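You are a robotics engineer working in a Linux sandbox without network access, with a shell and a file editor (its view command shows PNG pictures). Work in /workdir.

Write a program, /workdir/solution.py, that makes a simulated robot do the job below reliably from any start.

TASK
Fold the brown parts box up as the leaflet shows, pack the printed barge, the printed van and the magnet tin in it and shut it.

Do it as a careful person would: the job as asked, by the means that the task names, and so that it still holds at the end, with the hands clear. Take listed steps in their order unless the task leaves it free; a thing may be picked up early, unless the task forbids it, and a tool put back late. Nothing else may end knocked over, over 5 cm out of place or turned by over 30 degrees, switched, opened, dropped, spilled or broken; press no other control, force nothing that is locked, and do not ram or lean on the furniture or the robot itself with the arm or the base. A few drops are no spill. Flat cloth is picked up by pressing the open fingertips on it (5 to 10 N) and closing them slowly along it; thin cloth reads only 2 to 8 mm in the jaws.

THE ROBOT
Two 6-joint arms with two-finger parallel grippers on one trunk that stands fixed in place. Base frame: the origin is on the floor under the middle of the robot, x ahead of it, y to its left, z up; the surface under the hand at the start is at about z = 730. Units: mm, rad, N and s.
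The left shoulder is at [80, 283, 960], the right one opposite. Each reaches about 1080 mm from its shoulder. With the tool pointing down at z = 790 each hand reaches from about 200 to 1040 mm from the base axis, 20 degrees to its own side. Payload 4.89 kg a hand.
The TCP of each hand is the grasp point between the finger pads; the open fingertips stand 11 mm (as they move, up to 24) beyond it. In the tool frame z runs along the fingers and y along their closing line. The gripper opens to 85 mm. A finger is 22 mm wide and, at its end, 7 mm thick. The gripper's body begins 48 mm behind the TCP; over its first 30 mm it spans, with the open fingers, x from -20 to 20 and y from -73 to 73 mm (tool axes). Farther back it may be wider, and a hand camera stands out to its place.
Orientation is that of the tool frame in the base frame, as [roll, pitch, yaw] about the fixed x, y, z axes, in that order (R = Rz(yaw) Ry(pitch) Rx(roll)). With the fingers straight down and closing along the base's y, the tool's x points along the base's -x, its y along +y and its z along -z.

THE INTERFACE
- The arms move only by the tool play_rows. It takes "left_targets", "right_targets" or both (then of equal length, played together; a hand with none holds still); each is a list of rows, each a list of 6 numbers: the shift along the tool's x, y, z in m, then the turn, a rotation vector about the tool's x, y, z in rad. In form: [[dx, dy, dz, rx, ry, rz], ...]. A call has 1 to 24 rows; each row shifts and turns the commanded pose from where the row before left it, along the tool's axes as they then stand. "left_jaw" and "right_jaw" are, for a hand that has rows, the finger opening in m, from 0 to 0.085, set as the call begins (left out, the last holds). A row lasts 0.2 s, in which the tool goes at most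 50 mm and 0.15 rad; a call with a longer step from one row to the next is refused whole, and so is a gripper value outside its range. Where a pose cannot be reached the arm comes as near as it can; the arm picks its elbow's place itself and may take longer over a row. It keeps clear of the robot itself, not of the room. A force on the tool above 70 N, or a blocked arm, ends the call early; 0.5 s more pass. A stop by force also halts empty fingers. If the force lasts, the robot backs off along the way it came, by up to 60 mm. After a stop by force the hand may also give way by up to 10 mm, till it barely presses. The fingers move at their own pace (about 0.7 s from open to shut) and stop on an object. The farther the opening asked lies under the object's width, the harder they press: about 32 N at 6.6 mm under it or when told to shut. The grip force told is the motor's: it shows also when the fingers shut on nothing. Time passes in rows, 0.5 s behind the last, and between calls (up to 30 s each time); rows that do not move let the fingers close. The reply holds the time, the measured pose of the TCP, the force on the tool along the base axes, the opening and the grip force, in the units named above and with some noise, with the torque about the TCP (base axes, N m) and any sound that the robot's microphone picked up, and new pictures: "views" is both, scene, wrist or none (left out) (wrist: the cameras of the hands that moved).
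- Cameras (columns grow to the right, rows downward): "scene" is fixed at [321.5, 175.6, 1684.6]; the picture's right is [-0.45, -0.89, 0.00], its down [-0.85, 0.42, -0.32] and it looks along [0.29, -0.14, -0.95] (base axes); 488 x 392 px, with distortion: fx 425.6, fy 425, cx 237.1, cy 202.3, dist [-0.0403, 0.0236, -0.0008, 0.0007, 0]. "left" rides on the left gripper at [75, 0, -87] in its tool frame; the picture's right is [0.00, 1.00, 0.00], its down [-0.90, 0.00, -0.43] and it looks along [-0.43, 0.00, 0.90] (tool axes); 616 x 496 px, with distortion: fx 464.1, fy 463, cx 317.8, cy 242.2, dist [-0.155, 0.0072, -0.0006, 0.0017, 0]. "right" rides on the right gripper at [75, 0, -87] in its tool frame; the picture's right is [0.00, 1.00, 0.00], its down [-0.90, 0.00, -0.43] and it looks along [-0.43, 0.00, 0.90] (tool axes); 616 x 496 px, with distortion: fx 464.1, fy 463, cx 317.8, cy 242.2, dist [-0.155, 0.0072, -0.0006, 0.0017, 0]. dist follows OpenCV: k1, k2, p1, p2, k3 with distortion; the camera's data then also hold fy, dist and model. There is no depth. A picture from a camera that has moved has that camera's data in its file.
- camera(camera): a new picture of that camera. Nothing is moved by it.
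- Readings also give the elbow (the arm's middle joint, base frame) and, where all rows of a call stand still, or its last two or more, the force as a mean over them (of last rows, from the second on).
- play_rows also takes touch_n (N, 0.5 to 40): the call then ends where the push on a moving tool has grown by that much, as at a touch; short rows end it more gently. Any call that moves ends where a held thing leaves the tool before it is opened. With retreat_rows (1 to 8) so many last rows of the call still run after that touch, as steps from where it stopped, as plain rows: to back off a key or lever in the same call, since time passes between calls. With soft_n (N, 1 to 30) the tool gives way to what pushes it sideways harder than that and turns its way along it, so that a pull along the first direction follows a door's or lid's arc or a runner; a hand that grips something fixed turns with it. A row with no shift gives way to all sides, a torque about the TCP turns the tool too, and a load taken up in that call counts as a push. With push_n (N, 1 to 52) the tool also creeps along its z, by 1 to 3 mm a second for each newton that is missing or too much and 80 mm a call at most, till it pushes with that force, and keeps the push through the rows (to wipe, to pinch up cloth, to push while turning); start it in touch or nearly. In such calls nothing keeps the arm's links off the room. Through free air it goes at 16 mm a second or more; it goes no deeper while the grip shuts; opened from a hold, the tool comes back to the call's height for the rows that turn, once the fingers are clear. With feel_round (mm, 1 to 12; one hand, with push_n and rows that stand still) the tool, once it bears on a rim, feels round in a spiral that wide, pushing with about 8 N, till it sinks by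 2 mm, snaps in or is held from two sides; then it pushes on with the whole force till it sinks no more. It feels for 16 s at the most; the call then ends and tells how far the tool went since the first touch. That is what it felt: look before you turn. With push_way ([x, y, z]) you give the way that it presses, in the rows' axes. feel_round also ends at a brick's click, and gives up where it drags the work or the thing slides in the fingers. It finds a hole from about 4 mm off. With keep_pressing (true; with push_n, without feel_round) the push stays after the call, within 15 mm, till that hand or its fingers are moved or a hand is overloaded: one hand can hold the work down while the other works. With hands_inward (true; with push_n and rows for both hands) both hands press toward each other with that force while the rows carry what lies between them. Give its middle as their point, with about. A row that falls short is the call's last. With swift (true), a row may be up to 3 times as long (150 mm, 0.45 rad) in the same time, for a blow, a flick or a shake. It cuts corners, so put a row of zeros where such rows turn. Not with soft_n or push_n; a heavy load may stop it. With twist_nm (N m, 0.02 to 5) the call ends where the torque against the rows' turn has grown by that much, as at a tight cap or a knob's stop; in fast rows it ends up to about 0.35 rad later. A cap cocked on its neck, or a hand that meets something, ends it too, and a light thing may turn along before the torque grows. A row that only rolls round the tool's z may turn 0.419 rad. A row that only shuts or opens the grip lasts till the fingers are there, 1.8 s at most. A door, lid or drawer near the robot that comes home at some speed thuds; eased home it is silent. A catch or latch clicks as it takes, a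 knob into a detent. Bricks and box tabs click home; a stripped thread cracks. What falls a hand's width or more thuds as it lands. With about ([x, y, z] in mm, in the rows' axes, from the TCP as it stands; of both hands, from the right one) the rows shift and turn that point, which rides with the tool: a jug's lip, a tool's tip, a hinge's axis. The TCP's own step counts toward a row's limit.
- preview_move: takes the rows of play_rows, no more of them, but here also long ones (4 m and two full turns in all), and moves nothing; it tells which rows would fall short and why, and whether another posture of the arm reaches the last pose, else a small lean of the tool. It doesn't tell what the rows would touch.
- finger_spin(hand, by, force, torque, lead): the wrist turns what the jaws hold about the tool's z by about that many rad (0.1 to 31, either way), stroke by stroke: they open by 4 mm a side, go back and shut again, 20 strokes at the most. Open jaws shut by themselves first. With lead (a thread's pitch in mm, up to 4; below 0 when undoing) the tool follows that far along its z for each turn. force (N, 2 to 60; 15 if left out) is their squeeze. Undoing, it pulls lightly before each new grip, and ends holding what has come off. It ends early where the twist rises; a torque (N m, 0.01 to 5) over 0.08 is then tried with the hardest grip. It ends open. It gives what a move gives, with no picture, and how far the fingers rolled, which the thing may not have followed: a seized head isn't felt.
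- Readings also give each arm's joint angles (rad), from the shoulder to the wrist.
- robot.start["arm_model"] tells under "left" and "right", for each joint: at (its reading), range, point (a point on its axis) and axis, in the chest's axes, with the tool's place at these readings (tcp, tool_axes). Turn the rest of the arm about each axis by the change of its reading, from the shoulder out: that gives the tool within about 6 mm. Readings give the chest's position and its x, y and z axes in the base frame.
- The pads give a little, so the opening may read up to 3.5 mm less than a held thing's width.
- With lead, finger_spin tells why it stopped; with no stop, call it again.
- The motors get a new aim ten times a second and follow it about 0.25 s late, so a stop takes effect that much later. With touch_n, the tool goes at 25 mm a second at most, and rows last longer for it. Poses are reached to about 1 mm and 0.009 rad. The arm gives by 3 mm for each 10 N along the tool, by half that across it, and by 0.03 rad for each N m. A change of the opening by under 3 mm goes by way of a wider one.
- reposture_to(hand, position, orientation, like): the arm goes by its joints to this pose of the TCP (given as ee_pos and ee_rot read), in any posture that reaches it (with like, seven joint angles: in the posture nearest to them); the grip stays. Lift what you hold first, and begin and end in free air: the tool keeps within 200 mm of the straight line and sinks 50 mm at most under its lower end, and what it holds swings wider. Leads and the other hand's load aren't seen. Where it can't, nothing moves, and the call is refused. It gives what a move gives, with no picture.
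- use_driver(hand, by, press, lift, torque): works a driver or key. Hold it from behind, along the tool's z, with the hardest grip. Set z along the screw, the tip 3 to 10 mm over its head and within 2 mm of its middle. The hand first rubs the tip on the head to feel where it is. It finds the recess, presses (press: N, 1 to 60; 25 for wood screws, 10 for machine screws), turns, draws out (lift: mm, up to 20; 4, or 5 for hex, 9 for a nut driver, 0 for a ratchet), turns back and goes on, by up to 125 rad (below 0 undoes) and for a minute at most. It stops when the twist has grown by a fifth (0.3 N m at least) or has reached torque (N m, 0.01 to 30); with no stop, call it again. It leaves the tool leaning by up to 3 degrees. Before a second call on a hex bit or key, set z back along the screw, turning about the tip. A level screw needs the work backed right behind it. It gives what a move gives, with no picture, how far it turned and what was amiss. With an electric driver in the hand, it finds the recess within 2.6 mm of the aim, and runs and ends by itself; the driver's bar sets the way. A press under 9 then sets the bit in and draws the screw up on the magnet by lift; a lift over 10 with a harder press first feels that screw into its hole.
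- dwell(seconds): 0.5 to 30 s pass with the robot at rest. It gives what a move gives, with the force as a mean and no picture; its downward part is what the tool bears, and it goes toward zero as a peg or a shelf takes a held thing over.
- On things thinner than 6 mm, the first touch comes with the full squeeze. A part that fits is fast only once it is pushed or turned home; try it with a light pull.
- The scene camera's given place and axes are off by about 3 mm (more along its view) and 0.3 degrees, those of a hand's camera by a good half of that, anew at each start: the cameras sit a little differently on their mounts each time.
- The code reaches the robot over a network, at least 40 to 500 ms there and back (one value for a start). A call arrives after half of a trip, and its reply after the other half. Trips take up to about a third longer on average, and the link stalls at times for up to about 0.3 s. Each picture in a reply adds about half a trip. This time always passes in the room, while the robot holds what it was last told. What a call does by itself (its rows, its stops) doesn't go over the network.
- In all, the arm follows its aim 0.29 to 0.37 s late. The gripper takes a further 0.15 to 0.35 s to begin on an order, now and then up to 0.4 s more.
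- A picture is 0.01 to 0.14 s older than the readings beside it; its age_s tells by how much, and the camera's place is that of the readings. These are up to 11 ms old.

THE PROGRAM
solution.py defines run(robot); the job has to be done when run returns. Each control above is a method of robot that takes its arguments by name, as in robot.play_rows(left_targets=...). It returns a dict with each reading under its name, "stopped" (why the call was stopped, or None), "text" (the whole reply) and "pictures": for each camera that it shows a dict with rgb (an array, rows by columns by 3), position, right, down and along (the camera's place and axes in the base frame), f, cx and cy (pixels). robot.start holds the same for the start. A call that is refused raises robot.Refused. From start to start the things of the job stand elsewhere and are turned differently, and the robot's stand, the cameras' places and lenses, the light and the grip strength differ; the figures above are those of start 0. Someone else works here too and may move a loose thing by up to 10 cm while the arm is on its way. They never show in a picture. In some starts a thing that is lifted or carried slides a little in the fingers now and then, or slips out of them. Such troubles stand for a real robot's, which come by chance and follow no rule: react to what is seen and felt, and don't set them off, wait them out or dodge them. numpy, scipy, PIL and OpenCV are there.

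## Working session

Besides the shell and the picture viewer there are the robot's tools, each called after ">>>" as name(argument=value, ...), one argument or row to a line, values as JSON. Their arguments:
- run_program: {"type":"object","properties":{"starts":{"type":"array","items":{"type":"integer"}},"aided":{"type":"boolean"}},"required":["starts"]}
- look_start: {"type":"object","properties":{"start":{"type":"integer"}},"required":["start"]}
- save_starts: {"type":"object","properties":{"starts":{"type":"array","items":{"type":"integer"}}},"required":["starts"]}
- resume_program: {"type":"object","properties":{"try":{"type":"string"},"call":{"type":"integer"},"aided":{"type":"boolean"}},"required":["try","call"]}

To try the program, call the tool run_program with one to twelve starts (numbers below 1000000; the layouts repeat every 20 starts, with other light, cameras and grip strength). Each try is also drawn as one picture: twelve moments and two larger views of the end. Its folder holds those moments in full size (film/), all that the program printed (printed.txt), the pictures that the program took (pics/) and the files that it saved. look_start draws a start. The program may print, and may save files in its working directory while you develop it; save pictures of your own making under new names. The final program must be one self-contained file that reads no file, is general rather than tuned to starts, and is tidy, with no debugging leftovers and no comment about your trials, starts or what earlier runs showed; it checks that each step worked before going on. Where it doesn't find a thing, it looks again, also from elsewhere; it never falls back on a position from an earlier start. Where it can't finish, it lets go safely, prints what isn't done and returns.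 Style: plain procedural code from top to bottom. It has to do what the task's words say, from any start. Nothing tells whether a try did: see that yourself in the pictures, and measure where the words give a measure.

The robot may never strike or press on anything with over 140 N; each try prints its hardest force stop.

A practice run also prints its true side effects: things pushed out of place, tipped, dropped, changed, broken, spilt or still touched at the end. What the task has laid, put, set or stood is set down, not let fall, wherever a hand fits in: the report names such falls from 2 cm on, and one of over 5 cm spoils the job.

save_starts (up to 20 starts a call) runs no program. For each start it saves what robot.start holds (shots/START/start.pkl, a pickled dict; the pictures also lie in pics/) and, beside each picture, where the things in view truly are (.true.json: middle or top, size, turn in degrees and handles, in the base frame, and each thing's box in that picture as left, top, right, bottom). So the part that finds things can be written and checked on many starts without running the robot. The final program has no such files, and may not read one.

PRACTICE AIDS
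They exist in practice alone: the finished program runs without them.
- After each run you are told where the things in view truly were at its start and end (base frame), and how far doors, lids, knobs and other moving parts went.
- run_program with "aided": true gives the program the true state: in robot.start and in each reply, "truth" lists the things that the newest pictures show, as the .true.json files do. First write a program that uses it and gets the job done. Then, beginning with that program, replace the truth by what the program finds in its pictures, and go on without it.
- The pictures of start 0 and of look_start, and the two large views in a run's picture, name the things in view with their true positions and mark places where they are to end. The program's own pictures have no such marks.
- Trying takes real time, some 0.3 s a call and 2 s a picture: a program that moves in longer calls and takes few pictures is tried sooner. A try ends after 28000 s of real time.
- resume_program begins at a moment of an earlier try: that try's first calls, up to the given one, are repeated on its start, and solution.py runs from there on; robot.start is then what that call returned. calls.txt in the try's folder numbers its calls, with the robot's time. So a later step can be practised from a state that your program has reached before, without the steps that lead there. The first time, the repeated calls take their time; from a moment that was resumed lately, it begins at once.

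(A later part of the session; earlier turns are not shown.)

>>> run_program(
  starts=[75,95,115,73,93,72,79,63,78,77],
  aided=true,
)

```text
start 75: the program ran to its end; ended at 1618 s after 471 calls; force stops 0; side effects: none; picture: runs/056_start75/film.png
truly, at the start (base frame, mm): brown parts box middle [337.0, -354.0, 731.0], turned -52.0 degrees; printed barge middle [416.0, -125.0, 739.0], turned -141.0 degrees; brown parts box inside top [339.0, -353.0, 733.0], turned -52.0 degrees; printed van middle [516.0, -637.0, 739.0], turned -128.0 degrees; magnet tin middle [344.0, -623.0, 738.0], turned -78.0 degrees; brown parts box left lid wing middle [411.0, -178.0, 731.0], turned to 0.0 degrees (shut 90.0, open 0.0); brown parts box right side middle [402.0, -436.0, 731.0], turned to 0.0 degrees (shut 90.0, open 0.0); brown parts box right front ear middle [333.0, -489.0, 731.0], turned to -0.0 degrees (shut 90.0, open 0.0); brown parts box lid flap middle [525.0, -207.0, 731.0], turned to 0.0 degrees (shut 90.0, open 0.0); brown parts box right back ear middle [467.0, -384.0, 731.0], turned to 0.0 degrees (shut 90.0, open 0.0); brown parts box lid middle [466.0, -253.0, 731.0], turned to -0.0 degrees (shut 90.0, open 0.0); brown parts box left back ear middle [339.0, -220.0, 731.0], turned to 0.0 degrees (shut 90.0, open 0.0); brown parts box back wall middle [404.0, -302.0, 731.0], turned to -0.0 degrees (shut 90.0, open 0.0); brown parts box right lid wing middle [526.0, -325.0, 731.0], turned to 0.0 degrees (shut 90.0, open 0.0); yellow tray middle [405.0, -825.0, 742.0], turned -90.0 degrees; brown parts box front wall middle [271.0, -405.0, 731.0], turned to -0.0 degrees (shut 90.0, open 0.0)
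truly, at the end (base frame, mm): brown parts box middle [379.0, -424.0, 731.0], turned -34.0 degrees; printed barge middle [351.0, -398.0, 742.0], turned -124.0 degrees; brown parts box inside top [380.0, -422.0, 733.0], turned -34.0 degrees; printed van middle [391.0, -451.0, 742.0], turned 144.0 degrees; magnet tin middle [417.0, -420.0, 741.0], turned -34.0 degrees; yellow tray middle [405.0, -825.0, 742.0], turned -90.0 degrees; thumb nut middle [433.0, -989.0, 832.0], turned -90.0 degrees
truly, parts that move: brown parts box left lid wing turns from 90 (shut) to 0 (open) degrees: 0 at the start, 0 to 167.4 on the way, 96.2 at the end; brown parts box right side turns from 90 (shut) to 0 (open) degrees: 0 at the start, 0 to 153.7 on the way, 90 at the end; brown parts box right front ear turns from 90 (shut) to 0 (open) degrees: -0 at the start, -56.1 to 161.8 on the way, 89.6 at the end; brown parts box lid flap turns from 90 (shut) to 0 (open) degrees: 0 at the start, 0 to 115.1 on the way, 87.1 at the end; brown parts box right back ear turns from 90 (shut) to 0 (open) degrees: 0 at the start, -56 to 162.2 on the way, 89.4 at the end; brown parts box lid turns from 90 (shut) to 0 (open) degrees: -0 at the start, -0.3 to 92.3 on the way, 92.3 at the end; brown parts box left back ear turns from 90 (shut) to 0 (open) degrees: 0 at the start, -54.5 to 162.1 on the way, 89.4 at the end; brown parts box back wall turns from 90 (shut) to 0 (open) degrees: -0 at the start, -0.3 to 90.6 on the way, 87.1 at the end
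pack: the tin slipped out of the fingers
pack: the fingers landed on something beside the tin

start 95: the program ran to its end; ended at 1446 s after 436 calls; force stops 1, the hardest at 70 N; side effects: none; picture: runs/056_start95/film.png
truly, at the start (base frame, mm): brown parts box middle [337.0, -354.0, 731.0], turned -52.0 degrees; printed barge middle [416.0, -125.0, 739.0], turned -141.0 degrees; brown parts box inside top [339.0, -353.0, 733.0], turned -52.0 degrees; printed van middle [516.0, -637.0, 739.0], turned -128.0 degrees; magnet tin middle [344.0, -623.0, 738.0], turned -78.0 degrees; brown parts box right side middle [402.0, -436.0, 731.0], turned to 0.0 degrees (shut 90.0, open 0.0); brown parts box right front ear middle [333.0, -489.0, 731.0], turned to -0.0 degrees (shut 90.0, open 0.0); brown parts box right back ear middle [467.0, -384.0, 731.0], turned to 0.0 degrees (shut 90.0, open 0.0); brown parts box lid flap middle [525.0, -207.0, 731.0], turned to 0.0 degrees (shut 90.0, open 0.0); brown parts box left lid wing middle [411.0, -178.0, 731.0], turned to 0.0 degrees (shut 90.0, open 0.0); brown parts box right lid wing middle [526.0, -325.0, 731.0], turned to 0.0 degrees (shut 90.0, open 0.0); brown parts box front wall middle [271.0, -405.0, 731.0], turned to -0.0 degrees (shut 90.0, open 0.0); brown parts box lid middle [466.0, -253.0, 731.0], turned to -0.0 degrees (shut 90.0, open 0.0); brown parts box back wall middle [404.0, -302.0, 731.0], turned to -0.0 degrees (shut 90.0, open 0.0); brown parts box wall top middle [251.0, -421.0, 731.0], turned to -0.0 degrees (shut 90.0, open 0.0); brown parts box inner wall middle [231.0, -437.0, 731.0], turned to 0.0 degrees (shut 90.0, open 0.0)
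truly, at the end (base frame, mm): brown parts box middle [380.0, -399.0, 731.0], turned -25.0 degrees; printed barge middle [349.0, -377.0, 742.0], turned -115.0 degrees; brown parts box inside top [381.0, -398.0, 733.0], turned -25.0 degrees; printed van middle [402.0, -426.0, 742.0], turned -26.0 degrees; magnet tin middle [419.0, -386.0, 741.0], turned -24.0 degrees; yellow tray middle [405.0, -825.0, 742.0], turned -90.0 degrees; thumb nut middle [433.0, -989.0, 832.0], turned -90.0 degrees
truly, parts that move: brown parts box right side turns from 90 (shut) to 0 (open) degrees: 0 at the start, 0 to 153.1 on the way, 90.7 at the end; brown parts box right front ear turns from 90 (shut) to 0 (open) degrees: -0 at the start, -53.9 to 163.8 on the way, 89.6 at the end; brown parts box right back ear turns from 90 (shut) to 0 (open) degrees: 0 at the start, -53.8 to 161 on the way, 89.4 at the end; brown parts box lid flap turns from 90 (shut) to 0 (open) degrees: 0 at the start, 0 to 110.1 on the way, 87.4 at the end; brown parts box left lid wing turns from 90 (shut) to 0 (open) degrees: 0 at the start, 0 to 169.4 on the way, 96.9 at the end; brown parts box right lid wing turns from 90 (shut) to 0 (open) degrees: 0 at the start, 0 to 167.8 on the way, 96.1 at the end; brown parts box front wall turns from 90 (shut) to 0 (open) degrees: -0 at the start, -0.2 to 90.9 on the way, 89.4 at the end; brown parts box lid turns from 90 (shut) to 0 (open) degrees: -0 at the start, -0.2 to 92 on the way, 92 at the end
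fold_side: stopped in row 6 (right hand): the force on the tool passed its limit at 70 N (the readings are from after the stop); the commanded pose is now the measured one

start 115: the program ran to its end; ended at 1924 s after 565 calls; force stops 1, the hardest at 70 N; side effects: none; picture: runs/056_start115/film.png
truly, at the start (base frame, mm): brown parts box middle [337.0, -354.0, 731.0], turned -52.0 degrees; printed barge middle [416.0, -125.0, 739.0], turned -141.0 degrees; brown parts box inside top [339.0, -353.0, 733.0], turned -52.0 degrees; printed van middle [516.0, -637.0, 739.0], turned -128.0 degrees; magnet tin middle [344.0, -623.0, 738.0], turned -78.0 degrees; brown parts box left lid wing middle [411.0, -178.0, 731.0], turned to 0.0 degrees (shut 90.0, open 0.0); brown parts box lid flap middle [525.0, -207.0, 731.0], turned to 0.0 degrees (shut 90.0, open 0.0); brown parts box lid middle [466.0, -253.0, 731.0], turned to -0.0 degrees (shut 90.0, open 0.0); brown parts box left back ear middle [339.0, -220.0, 731.0], turned to 0.0 degrees (shut 90.0, open 0.0); brown parts box back wall middle [404.0, -302.0, 731.0], turned to -0.0 degrees (shut 90.0, open 0.0); brown parts box right side middle [402.0, -436.0, 731.0], turned to 0.0 degrees (shut 90.0, open 0.0); brown parts box right front ear middle [333.0, -489.0, 731.0], turned to -0.0 degrees (shut 90.0, open 0.0); brown parts box right lid wing middle [526.0, -325.0, 731.0], turned to 0.0 degrees (shut 90.0, open 0.0); brown parts box right back ear middle [467.0, -384.0, 731.0], turned to 0.0 degrees (shut 90.0, open 0.0); brown parts box left side middle [273.0, -271.0, 731.0], turned to 0.0 degrees (shut 90.0, open 0.0); brown parts box front wall middle [271.0, -405.0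, 731.0], turned to -0.0 degrees (shut 90.0, open 0.0)
truly, at the end (base frame, mm): brown parts box middle [369.0, -399.0, 731.0], turned -2.0 degrees; printed barge middle [330.0, -386.0, 742.0], turned 88.0 degrees; brown parts box inside top [369.0, -397.0, 733.0], turned -2.0 degrees; printed van middle [393.0, -415.0, 742.0], turned 177.0 degrees; magnet tin middle [399.0, -376.0, 741.0], turned -2.0 degrees; yellow tray middle [405.0, -825.0, 742.0], turned -90.0 degrees; thumb nut middle [433.0, -989.0, 832.0], turned -90.0 degrees
truly, parts that move: brown parts box left lid wing turns from 90 (shut) to 0 (open) degrees: 0 at the start, 0 to 168 on the way, 96.3 at the end; brown parts box lid flap turns from 90 (shut) to 0 (open) degrees: 0 at the start, 0 to 109.5 on the way, 86.9 at the end; brown parts box lid turns from 90 (shut) to 0 (open) degrees: -0 at the start, -0.3 to 92.5 on the way, 92.5 at the end; brown parts box left back ear turns from 90 (shut) to 0 (open) degrees: 0 at the start, -54.3 to 162 on the way, 89.4 at the end; brown parts box back wall turns from 90 (shut) to 0 (open) degrees: -0 at the start, -0.3 to 90.6 on the way, 87.2 at the end; brown parts box right side turns from 90 (shut) to 0 (open) degrees: 0 at the start, 0 to 154.7 on the way, 90.9 at the end; brown parts box right front ear turns from 90 (shut) to 0 (open) degrees: -0 at the start, -59.1 to 164 on the way, 89.6 at the end; brown parts box right lid wing turns from 90 (shut) to 0 (open) degrees: 0 at the start, 0 to 171.2 on the way, 97.9 at the end
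fold_front: stopped in row 5 (right hand): the force on the tool passed its limit at 70 N (the readings are from after the stop); the commanded pose is now the measured one
fold_front: the inner wall does not bear on the fingers
fold_wing: there is no room on the table to go on
pack: the tin slipped out of the fingers

start 73: the program ran to its end; ended at 1237 s after 383 calls; force stops 0; side effects: none; picture: runs/056_start73/film.png
truly, at the start (base frame, mm): brown parts box middle [403.0, 25.0, 731.0], turned -79.0 degrees; printed barge middle [413.0, 232.0, 739.0], turned -52.0 degrees; brown parts box inside top [404.0, 25.0, 733.0], turned -79.0 degrees; printed van middle [350.0, -232.0, 739.0], turned -60.0 degrees; magnet tin middle [505.0, -167.0, 738.0], turned -91.0 degrees; brown parts box left lid wing middle [548.0, 148.0, 731.0], turned to 0.0 degrees (shut 90.0, open 0.0); brown parts box left back ear middle [465.0, 142.0, 731.0], turned to 0.0 degrees (shut 90.0, open 0.0); brown parts box lid flap middle [636.0, 69.0, 731.0], turned to 0.0 degrees (shut 90.0, open 0.0); brown parts box lid middle [563.0, 55.0, 731.0], turned to -0.0 degrees (shut 90.0, open 0.0); parts box leaflet middle [803.0, 68.0, 863.0], turned -88.0 degrees; brown parts box back wall middle [485.0, 40.0, 731.0], turned to -0.0 degrees (shut 90.0, open 0.0); thumb nut middle [483.0, -589.0, 832.0], turned -90.0 degrees; brown parts box left side middle [383.0, 127.0, 731.0], turned to 0.0 degrees (shut 90.0, open 0.0); vat film leaflet middle [814.0, -420.0, 863.0], turned -90.0 degrees; yellow tray middle [455.0, -425.0, 742.0], turned -90.0 degrees; brown parts box right lid wing middle [583.0, -36.0, 731.0], turned to 0.0 degrees (shut 90.0,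 open 0.0)
truly, at the end (base frame, mm): brown parts box middle [363.0, -18.0, 731.0], turned -69.0 degrees; printed barge middle [352.0, 19.0, 742.0], turned 21.0 degrees; brown parts box inside top [364.0, -18.0, 733.0], turned -69.0 degrees; printed van middle [357.0, -53.0, 742.0], turned 110.0 degrees; magnet tin middle [398.0, -37.0, 741.0], turned -69.0 degrees; thumb nut middle [483.0, -589.0, 832.0], turned -90.0 degrees; yellow tray middle [455.0, -425.0, 742.0], turned -90.0 degrees; vat frame middle [483.0, -675.0, 809.0], turned -90.0 degrees; new film middle [473.0, -675.0, 800.0], turned -90.0 degrees; small printer middle [505.0, -675.0, 837.0], turned -90.0 degrees
truly, parts that move: brown parts box left lid wing turns from 90 (shut) to 0 (open) degrees: 0 at the start, 0 to 167.4 on the way, 96.1 at the end; brown parts box left back ear turns from 90 (shut) to 0 (open) degrees: 0 at the start, -62.4 to 165.6 on the way, 89.4 at the end; brown parts box lid flap turns from 90 (shut) to 0 (open) degrees: 0 at the start, 0 to 111.1 on the way, 86.9 at the end; brown parts box lid turns from 90 (shut) to 0 (open) degrees: -0 at the start, -0.2 to 92.6 on the way, 92.6 at the end; brown parts box back wall turns from 90 (shut) to 0 (open) degrees: -0 at the start, -0.5 to 90.6 on the way, 87.2 at the end; brown parts box left side turns from 90 (shut) to 0 (open) degrees: 0 at the start, 0 to 155.6 on the way, 91.4 at the end; brown parts box right lid wing turns from 90 (shut) to 0 (open) degrees: 0 at the start, 0 to 166.7 on the way, 95.6 at the end; brown parts box right back ear turns from 90 (shut) to 0 (open) degrees: 0 at the start, -63.5 to 159.4 on the way, 89.4 at the end

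start 93: the program ran to its end; ended at 1194 s after 375 calls; force stops 0; side effects: none; picture: runs/056_start93/film.png
truly, at the start (base frame, mm): brown parts box middle [403.0, 25.0, 731.0], turned -79.0 degrees; printed barge middle [413.0, 232.0, 739.0], turned -52.0 degrees; brown parts box inside top [404.0, 25.0, 733.0], turned -79.0 degrees; printed van middle [350.0, -232.0, 739.0], turned -60.0 degrees; magnet tin middle [505.0, -166.0, 738.0], turned -91.0 degrees; vat film leaflet middle [814.0, -420.0, 863.0], turned -90.0 degrees; brown parts box left lid wing middle [548.0, 148.0, 731.0], turned to 0.0 degrees (shut 90.0, open 0.0); yellow tray middle [455.0, -425.0, 742.0], turned -90.0 degrees; brown parts box left back ear middle [465.0, 143.0, 731.0], turned to 0.0 degrees (shut 90.0, open 0.0); parts box leaflet middle [803.0, 69.0, 863.0], turned -88.0 degrees; brown parts box lid flap middle [636.0, 70.0, 731.0], turned to 0.0 degrees (shut 90.0, open 0.0); thumb nut middle [483.0, -589.0, 832.0], turned -90.0 degrees; brown parts box lid middle [563.0, 56.0, 731.0], turned to -0.0 degrees (shut 90.0, open 0.0); brown parts box right back ear middle [504.0, -62.0, 731.0], turned to 0.0 degrees (shut 90.0, open 0.0); brown parts box right lid wing middle [583.0, -36.0, 731.0], turned to 0.0 degrees (shut 90.0, open 0.0); brown parts box back wall middle [485.0, 41.0, 731.0], turned to -0.0 degrees (shut 90.0, open 0.0)
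truly, at the end (base frame, mm): brown parts box middle [366.0, -15.0, 731.0], turned -70.0 degrees; printed barge middle [357.0, 24.0, 742.0], turned 21.0 degrees; brown parts box inside top [368.0, -15.0, 733.0], turned -70.0 degrees; thumb nut middle [483.0, -589.0, 832.0], turned -90.0 degrees; yellow tray middle [455.0, -425.0, 742.0], turned -90.0 degrees; vat frame middle [483.0, -675.0, 809.0], turned -90.0 degrees; new film middle [473.0, -675.0, 800.0], turned -90.0 degrees; small printer middle [505.0, -675.0, 837.0], turned -90.0 degrees
truly, parts that move: brown parts box left lid wing turns from 90 (shut) to 0 (open) degrees: 0 at the start, 0 to 167.4 on the way, 96 at the end; brown parts box left back ear turns from 90 (shut) to 0 (open) degrees: 0 at the start, -58.7 to 161.1 on the way, 89.4 at the end; brown parts box lid flap turns from 90 (shut) to 0 (open) degrees: 0 at the start, 0 to 111.6 on the way, 84.7 at the end; brown parts box lid turns from 90 (shut) to 0 (open) degrees: -0 at the start, -0.2 to 94.8 on the way, 94.8 at the end; brown parts box right back ear turns from 90 (shut) to 0 (open) degrees: 0 at the start, -57 to 163.3 on the way, 89.4 at the end; brown parts box right lid wing turns from 90 (shut) to 0 (open) degrees: 0 at the start, 0 to 168 on the way, 96.2 at the end; brown parts box back wall turns from 90 (shut) to 0 (open) degrees: -0 at the start, -0.3 to 90.6 on the way, 87.3 at the end; brown parts box right side turns from 90 (shut) to 0 (open) degrees: 0 at the start, 0 to 154 on the way, 91.4 at the end

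start 72: the program ran to its end; ended at 1214 s after 382 calls; force stops 0; side effects: none; picture: runs/056_start72/film.png
truly, at the start (base frame, mm): brown parts box middle [596.0, -115.0, 731.0], turned -58.0 degrees; printed barge middle [523.0, 88.0, 739.0], turned -174.0 degrees; brown parts box inside top [597.0, -114.0, 733.0], turned -58.0 degrees; printed van middle [730.0, -356.0, 739.0], turned -114.0 degrees; magnet tin middle [819.0, -185.0, 738.0], turned 2.0 degrees; parts box leaflet middle [868.0, 148.0, 863.0], turned -46.0 degrees; brown parts box left lid wing middle [687.0, 52.0, 731.0], turned to 0.0 degrees (shut 90.0, open 0.0); brown parts box left back ear middle [611.0, 17.0, 731.0], turned to 0.0 degrees (shut 90.0, open 0.0); brown parts box lid middle [734.0, -28.0, 731.0], turned to -0.0 degrees (shut 90.0, open 0.0); brown parts box lid flap middle [797.0, 11.0, 731.0], turned to 0.0 degrees (shut 90.0, open 0.0); brown parts box back wall middle [667.0, -70.0, 731.0], turned to -0.0 degrees (shut 90.0, open 0.0); brown parts box left side middle [541.0, -27.0, 731.0], turned to 0.0 degrees (shut 90.0, open 0.0); brown parts box right front ear middle [578.0, -249.0, 731.0], turned to -0.0 degrees (shut 90.0, open 0.0); brown parts box inner wall middle [481.0, -187.0, 731.0], turned to 0.0 degrees (shut 90.0, open 0.0); brown parts box wall top middle [503.0, -174.0, 731.0], turned to -0.0 degrees (shut 90.0, open 0.0); brown parts box front wall middle [525.0, -160.0, 731.0], turned to -0.0 degrees (shut 90.0, open 0.0)
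truly, at the end (base frame, mm): brown parts box middle [539.0, -195.0, 731.0], turned -42.0 degrees; printed barge middle [518.0, -162.0, 742.0], turned -132.0 degrees; brown parts box inside top [540.0, -194.0, 733.0], turned -42.0 degrees; printed van middle [549.0, -225.0, 742.0], turned 137.0 degrees; magnet tin middle [577.0, -195.0, 741.0], turned -42.0 degrees
truly, parts that move: brown parts box left lid wing turns from 90 (shut) to 0 (open) degrees: 0 at the start, 0 to 166.3 on the way, 95 at the end; brown parts box left back ear turns from 90 (shut) to 0 (open) degrees: 0 at the start, -47.7 to 165.2 on the way, 89.4 at the end; brown parts box lid turns from 90 (shut) to 0 (open) degrees: -0 at the start, -0.2 to 93.7 on the way, 93.7 at the end; brown parts box lid flap turns from 90 (shut) to 0 (open) degrees: 0 at the start, 0 to 114.4 on the way, 85.8 at the end; brown parts box back wall turns from 90 (shut) to 0 (open) degrees: -0 at the start, -1.5 to 90.6 on the way, 87.3 at the end; brown parts box left side turns from 90 (shut) to 0 (open) degrees: 0 at the start, 0 to 151.4 on the way, 90 at the end; brown parts box right front ear turns from 90 (shut) to 0 (open) degrees: -0 at the start, -58.4 to 165 on the way, 89.6 at the end; brown parts box inner wall turns from 90 (shut) to 0 (open) degrees: 0 at the start, 0 to 110.3 on the way, 85.8 at the end

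start 79: the program ran to its end; ended at 1266 s after 380 calls; force stops 0; side effects: none; picture: runs/056_start79/film.png
truly, at the start (base frame, mm): brown parts box middle [726.0, 23.0, 731.0], turned 53.0 degrees; printed barge middle [433.0, 63.0, 739.0], turned -16.0 degrees; brown parts box inside top [725.0, 24.0, 733.0], turned 53.0 degrees; printed van middle [821.0, -201.0, 739.0], turned -77.0 degrees; magnet tin middle [701.0, -188.0, 738.0], turned 65.0 degrees; brown parts box lid flap middle [535.0, 165.0, 731.0], turned to 0.0 degrees (shut 90.0, open 0.0); brown parts box lid middle [595.0, 120.0, 731.0], turned to -0.0 degrees (shut 90.0, open 0.0); brown parts box right lid wing middle [649.0, 197.0, 731.0], turned to 0.0 degrees (shut 90.0, open 0.0); brown parts box left front ear middle [734.0, -112.0, 731.0], turned to -0.0 degrees (shut 90.0, open 0.0); brown parts box left lid wing middle [537.0, 47.0, 731.0], turned to 0.0 degrees (shut 90.0, open 0.0); brown parts box left side middle [664.0, -60.0, 731.0], turned to 0.0 degrees (shut 90.0, open 0.0); brown parts box back wall middle [659.0, 73.0, 731.0], turned to -0.0 degrees (shut 90.0, open 0.0); brown parts box right back ear middle [721.0, 157.0, 731.0], turned to 0.0 degrees (shut 90.0, open 0.0); brown parts box left back ear middle [597.0, -10.0, 731.0], turned to 0.0 degrees (shut 90.0, open 0.0); brown parts box front wall middle [794.0, -27.0, 731.0], turned to -0.0 degrees (shut 90.0, open 0.0); brown parts box wall top middle [815.0, -42.0, 731.0], turned to -0.0 degrees (shut 90.0, open 0.0)
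truly, at the end (base frame, mm): brown parts box middle [679.0, 24.0, 731.0], turned 50.0 degrees; brown parts box inside top [678.0, 25.0, 733.0], turned 50.0 degrees
truly, parts that move: brown parts box lid flap turns from 90 (shut) to 0 (open) degrees: 0 at the start, 0 to 112.6 on the way, 88.2 at the end; brown parts box lid turns from 90 (shut) to 0 (open) degrees: -0 at the start, -0.2 to 91 on the way, 91 at the end; brown parts box right lid wing turns from 90 (shut) to 0 (open) degrees: 0 at the start, 0 to 168.9 on the way, 97 at the end; brown parts box left front ear turns from 90 (shut) to 0 (open) degrees: -0 at the start, -61.7 to 163.2 on the way, 89.6 at the end; brown parts box left lid wing turns from 90 (shut) to 0 (open) degrees: 0 at the start, 0 to 167.6 on the way, 96.4 at the end; brown parts box left side turns from 90 (shut) to 0 (open) degrees: 0 at the start, 0 to 155.4 on the way, 90.4 at the end; brown parts box back wall turns from 90 (shut) to 0 (open) degrees: -0 at the start, -0.4 to 90.6 on the way, 87 at the end; brown parts box right back ear turns from 90 (shut) to 0 (open) degrees: 0 at the start, -39.9 to 161.9 on the way, 89.3 at the end

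start 63: the program ran to its end; ended at 1329 s after 421 calls; force stops 0; side effects: none; picture: runs/056_start63/film.png
truly, at the start (base frame, mm): brown parts box middle [586.0, 196.0, 731.0], turned 136.0 degrees; printed barge middle [324.0, 181.0, 739.0], turned 177.0 degrees; brown parts box inside top [585.0, 195.0, 733.0], turned 136.0 degrees; printed van middle [803.0, -25.0, 739.0], turned -148.0 degrees; magnet tin middle [677.0, -3.0, 738.0], turned -104.0 degrees; brown parts box right front ear middle [571.0, 331.0, 731.0], turned to -0.0 degrees (shut 90.0, open 0.0); brown parts box right side middle [511.0, 268.0, 731.0], turned to 0.0 degrees (shut 90.0, open 0.0); brown parts box left lid wing middle [540.0, 11.0, 731.0], turned to 0.0 degrees (shut 90.0, open 0.0); brown parts box front wall middle [644.0, 257.0, 731.0], turned to -0.0 degrees (shut 90.0, open 0.0); brown parts box wall top middle [662.0, 276.0, 731.0], turned to -0.0 degrees (shut 90.0, open 0.0); brown parts box left back ear middle [604.0, 64.0, 731.0], turned to 0.0 degrees (shut 90.0, open 0.0); brown parts box inner wall middle [680.0, 295.0, 731.0], turned to 0.0 degrees (shut 90.0, open 0.0); brown parts box right back ear middle [453.0, 207.0, 731.0], turned to 0.0 degrees (shut 90.0, open 0.0); parts box leaflet middle [813.0, 381.0, 863.0], turned -46.0 degrees; brown parts box left side middle [662.0, 124.0, 731.0], turned to 0.0 degrees (shut 90.0, open 0.0); brown parts box back wall middle [528.0, 135.0, 731.0], turned to -0.0 degrees (shut 90.0, open 0.0)
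truly, at the end (base frame, mm): brown parts box middle [598.0, 197.0, 731.0], turned 159.0 degrees; brown parts box inside top [597.0, 196.0, 733.0], turned 159.0 degrees
truly, parts that move: brown parts box right front ear turns from 90 (shut) to 0 (open) degrees: -0 at the start, -57.8 to 163.8 on the way, 89.6 at the end; brown parts box right side turns from 90 (shut) to 0 (open) degrees: 0 at the start, 0 to 154.2 on the way, 89.7 at the end; brown parts box left lid wing turns from 90 (shut) to 0 (open) degrees: 0 at the start, 0 to 166.5 on the way, 95 at the end; brown parts box front wall turns from 90 (shut) to 0 (open) degrees: -0 at the start, -0.1 to 90.7 on the way, 89.4 at the end; brown parts box wall top turns from 90 (shut) to 0 (open) degrees: -0 at the start, -0 to 95.3 on the way, 94.2 at the end; brown parts box left back ear turns from 90 (shut) to 0 (open) degrees: 0 at the start, -35.4 to 164.5 on the way, 89.3 at the end; brown parts box inner wall turns from 90 (shut) to 0 (open) degrees: 0 at the start, 0 to 105.2 on the way, 84.9 at the end; brown parts box right back ear turns from 90 (shut) to 0 (open) degrees: 0 at the start, -57.8 to 162.1 on the way, 89.3 at the end

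start 78: the program ran to its end; ended at 1030 s after 340 calls; force stops 1, the hardest at 70 N; side effects: none; picture: runs/056_start78/film.png
truly, at the start (base frame, mm): brown parts box middle [600.0, 47.0, 731.0], turned 127.0 degrees; printed barge middle [402.0, 156.0, 739.0], turned -113.0 degrees; brown parts box inside top [599.0, 46.0, 733.0], turned 127.0 degrees; printed van middle [821.0, 76.0, 739.0], turned 130.0 degrees; magnet tin middle [940.0, 43.0, 738.0], turned -134.0 degrees; brown parts box left lid wing middle [523.0, -127.0, 731.0], turned to 0.0 degrees (shut 90.0, open 0.0); brown parts box left back ear middle [595.0, -86.0, 731.0], turned to 0.0 degrees (shut 90.0, open 0.0); brown parts box lid middle [469.0, -50.0, 731.0], turned to -0.0 degrees (shut 90.0, open 0.0); brown parts box back wall middle [532.0, -3.0, 731.0], turned to -0.0 degrees (shut 90.0, open 0.0); brown parts box lid flap middle [409.0, -95.0, 731.0], turned to -0.0 degrees (shut 90.0, open 0.0); brown parts box left side middle [662.0, -36.0, 731.0], turned to -0.0 degrees (shut 90.0, open 0.0); brown parts box right front ear middle [607.0, 183.0, 731.0], turned to -0.0 degrees (shut 90.0, open 0.0); brown parts box right lid wing middle [411.0, 23.0, 731.0], turned to 0.0 degrees (shut 90.0, open 0.0); brown parts box right back ear middle [471.0, 81.0, 731.0], turned to 0.0 degrees (shut 90.0, open 0.0); brown parts box right side middle [538.0, 131.0, 731.0], turned to -0.0 degrees (shut 90.0, open 0.0); brown parts box left front ear middle [732.0, 16.0, 731.0], turned to -0.0 degrees (shut 90.0, open 0.0)
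truly, at the end (base frame, mm): brown parts box middle [707.0, 104.0, 732.0], turned 126.0 degrees; printed barge middle [402.0, 156.0, 739.0], turned -113.0 degrees; brown parts box inside top [706.0, 103.0, 733.0], turned 126.0 degrees; printed van middle [853.0, 107.0, 739.0], turned 132.0 degrees; magnet tin middle [940.0, 43.0, 738.0], turned -134.0 degrees; brown parts box wall top middle [755.0, 139.0, 776.0], turned to 93.3 degrees (shut 90.0, open 0.0); brown parts box front wall middle [757.0, 141.0, 754.0], turned to 89.4 degrees (shut 90.0, open 0.0); brown parts box inner wall middle [752.0, 136.0, 754.0], turned to 85.7 degrees (shut 90.0, open 0.0); brown parts box lid flap middle [516.0, -36.0, 732.0], turned to 1.0 degrees (shut 90.0, open 0.0); brown parts box lid middle [576.0, 8.0, 732.0], turned to -0.1 degrees (shut 90.0, open 0.0); brown parts box left lid wing middle [618.0, -54.0, 748.0], turned to 97.8 degrees (shut 90.0, open 0.0); brown parts box right lid wing middle [529.0, 67.0, 748.0], turned to 95.3 degrees (shut 90.0, open 0.0); brown parts box right side middle [659.0, 170.0, 754.0], turned to 90.0 degrees (shut 90.0, open 0.0); brown parts box left side middle [756.0, 38.0, 754.0], turned to 89.9 degrees (shut 90.0, open 0.0); parts box leaflet middle [886.0, 314.0, 863.0], turned -45.0 degrees; brown parts box right back ear middle [626.0, 114.0, 754.0], turned to 87.2 degrees (shut 90.0, open 0.0)
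truly, parts that move: brown parts box left lid wing turns from 90 (shut) to 0 (open) degrees: 0 at the start, 0 to 170.8 on the way, 97.8 at the end; brown parts box left back ear turns from 90 (shut) to 0 (open) degrees: 0 at the start, -57.6 to 153.7 on the way, 80.7 at the end; brown parts box lid turns from 90 (shut) to 0 (open) degrees: -0 at the start, -4.8 to 0.2 on the way, -0.1 at the end; brown parts box back wall turns from 90 (shut) to 0 (open) degrees: -0 at the start, -2.5 to 0.8 on the way, 0 at the end; brown parts box lid flap turns from 90 (shut) to 0 (open) degrees: -0 at the start, -2.7 to 1 on the way, 1 at the end; brown parts box left side turns from 90 (shut) to 0 (open) degrees: -0 at the start, -0 to 154.2 on the way, 89.9 at the end; brown parts box right front ear turns from 90 (shut) to 0 (open) degrees: -0 at the start, -53.2 to 163.6 on the way, 89.6 at the end; brown parts box right lid wing turns from 90 (shut) to 0 (open) degrees: 0 at the start, 0 to 166.7 on the way, 95.3 at the end
fold_front: stopped in row 3 (left hand): the force on the tool passed its limit at 70 N (the readings are from after the stop); the commanded pose is now the measured one
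raise_back_wall: the lid would not come up
raise_back_wall: the lid would not come up
raise_back_wall: the lid would not come up
84, in go
    persevere(*job[1:]); checkpoint('j%d'%i)
    ~~~~~~~~~^^^^^^^^^^
  File "solution.py", line 1872, in persevere
    return action(*arguments)
  File "solution.py", line 1721, in raise_back_wall
    raise Trouble('the lid would not come up')
<run_path>.Trouble: the lid would not come up

start 77: the program ran to its end; ended at 1299 s after 390 calls; force stops 0; side effects: none; picture: runs/056_start77/film.png
truly, at the start (base frame, mm): brown parts box middle [555.0, -34.0, 731.0], turned -37.0 degrees; printed barge middle [416.0, 135.0, 739.0], turned -168.0 degrees; brown parts box inside top [556.0, -32.0, 733.0], turned -37.0 degrees; printed van middle [740.0, -65.0, 739.0], turned -167.0 degrees; magnet tin middle [818.0, 21.0, 738.0], turned -101.0 degrees; brown parts box right front ear middle [585.0, -166.0, 731.0], turned to -0.0 degrees (shut 90.0, open 0.0); brown parts box right side middle [638.0, -97.0, 731.0], turned to 0.0 degrees (shut 90.0, open 0.0); brown parts box left lid wing middle [582.0, 155.0, 731.0], turned to 0.0 degrees (shut 90.0, open 0.0); brown parts box inner wall middle [473.0, -142.0, 731.0], turned to -0.0 degrees (shut 90.0, open 0.0); brown parts box wall top middle [489.0, -121.0, 731.0], turned to -0.0 degrees (shut 90.0, open 0.0); brown parts box front wall middle [504.0, -101.0, 731.0], turned to -0.0 degrees (shut 90.0, open 0.0); brown parts box lid flap middle [700.0, 155.0, 731.0], turned to 0.0 degrees (shut 90.0, open 0.0); brown parts box left back ear middle [523.0, 96.0, 731.0], turned to 0.0 degrees (shut 90.0, open 0.0); parts box leaflet middle [873.0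, 267.0, 863.0], turned -48.0 degrees; brown parts box lid middle [654.0, 96.0, 731.0], turned to -0.0 degrees (shut 90.0, open 0.0); brown parts box right back ear middle [689.0, -30.0, 731.0], turned to 0.0 degrees (shut 90.0, open 0.0)
truly, at the end (base frame, mm): brown parts box middle [534.0, -55.0, 731.0], turned -38.0 degrees; printed barge middle [507.0, -21.0, 742.0], turned -128.0 degrees; brown parts box inside top [535.0, -54.0, 733.0], turned -38.0 degrees; printed van middle [542.0, -80.0, 742.0], turned 144.0 degrees; magnet tin middle [570.0, -48.0, 741.0], turned -39.0 degrees
truly, parts that move: brown parts box right front ear turns from 90 (shut) to 0 (open) degrees: -0 at the start, -66.3 to 159.4 on the way, 89.6 at the end; brown parts box right side turns from 90 (shut) to 0 (open) degrees: 0 at the start, 0 to 156.9 on the way, 90.6 at the end; brown parts box left lid wing turns from 90 (shut) to 0 (open) degrees: 0 at the start, 0 to 167 on the way, 96 at the end; brown parts box inner wall turns from 90 (shut) to 0 (open) degrees: -0 at the start, -0 to 136.8 on the way, 87.8 at the end; brown parts box wall top turns from 90 (shut) to 0 (open) degrees: -0 at the start, -0 to 93.8 on the way, 91.3 at the end; brown parts box front wall turns from 90 (shut) to 0 (open) degrees: -0 at the start, -0.1 to 90.8 on the way, 89.4 at the end; brown parts box lid flap turns from 90 (shut) to 0 (open) degrees: 0 at the start, 0 to 114.7 on the way, 86.6 at the end; brown parts box left back ear turns from 90 (shut) to 0 (open) degrees: 0 at the start, -40.3 to 162.8 on the way, 89.4 at the end
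```

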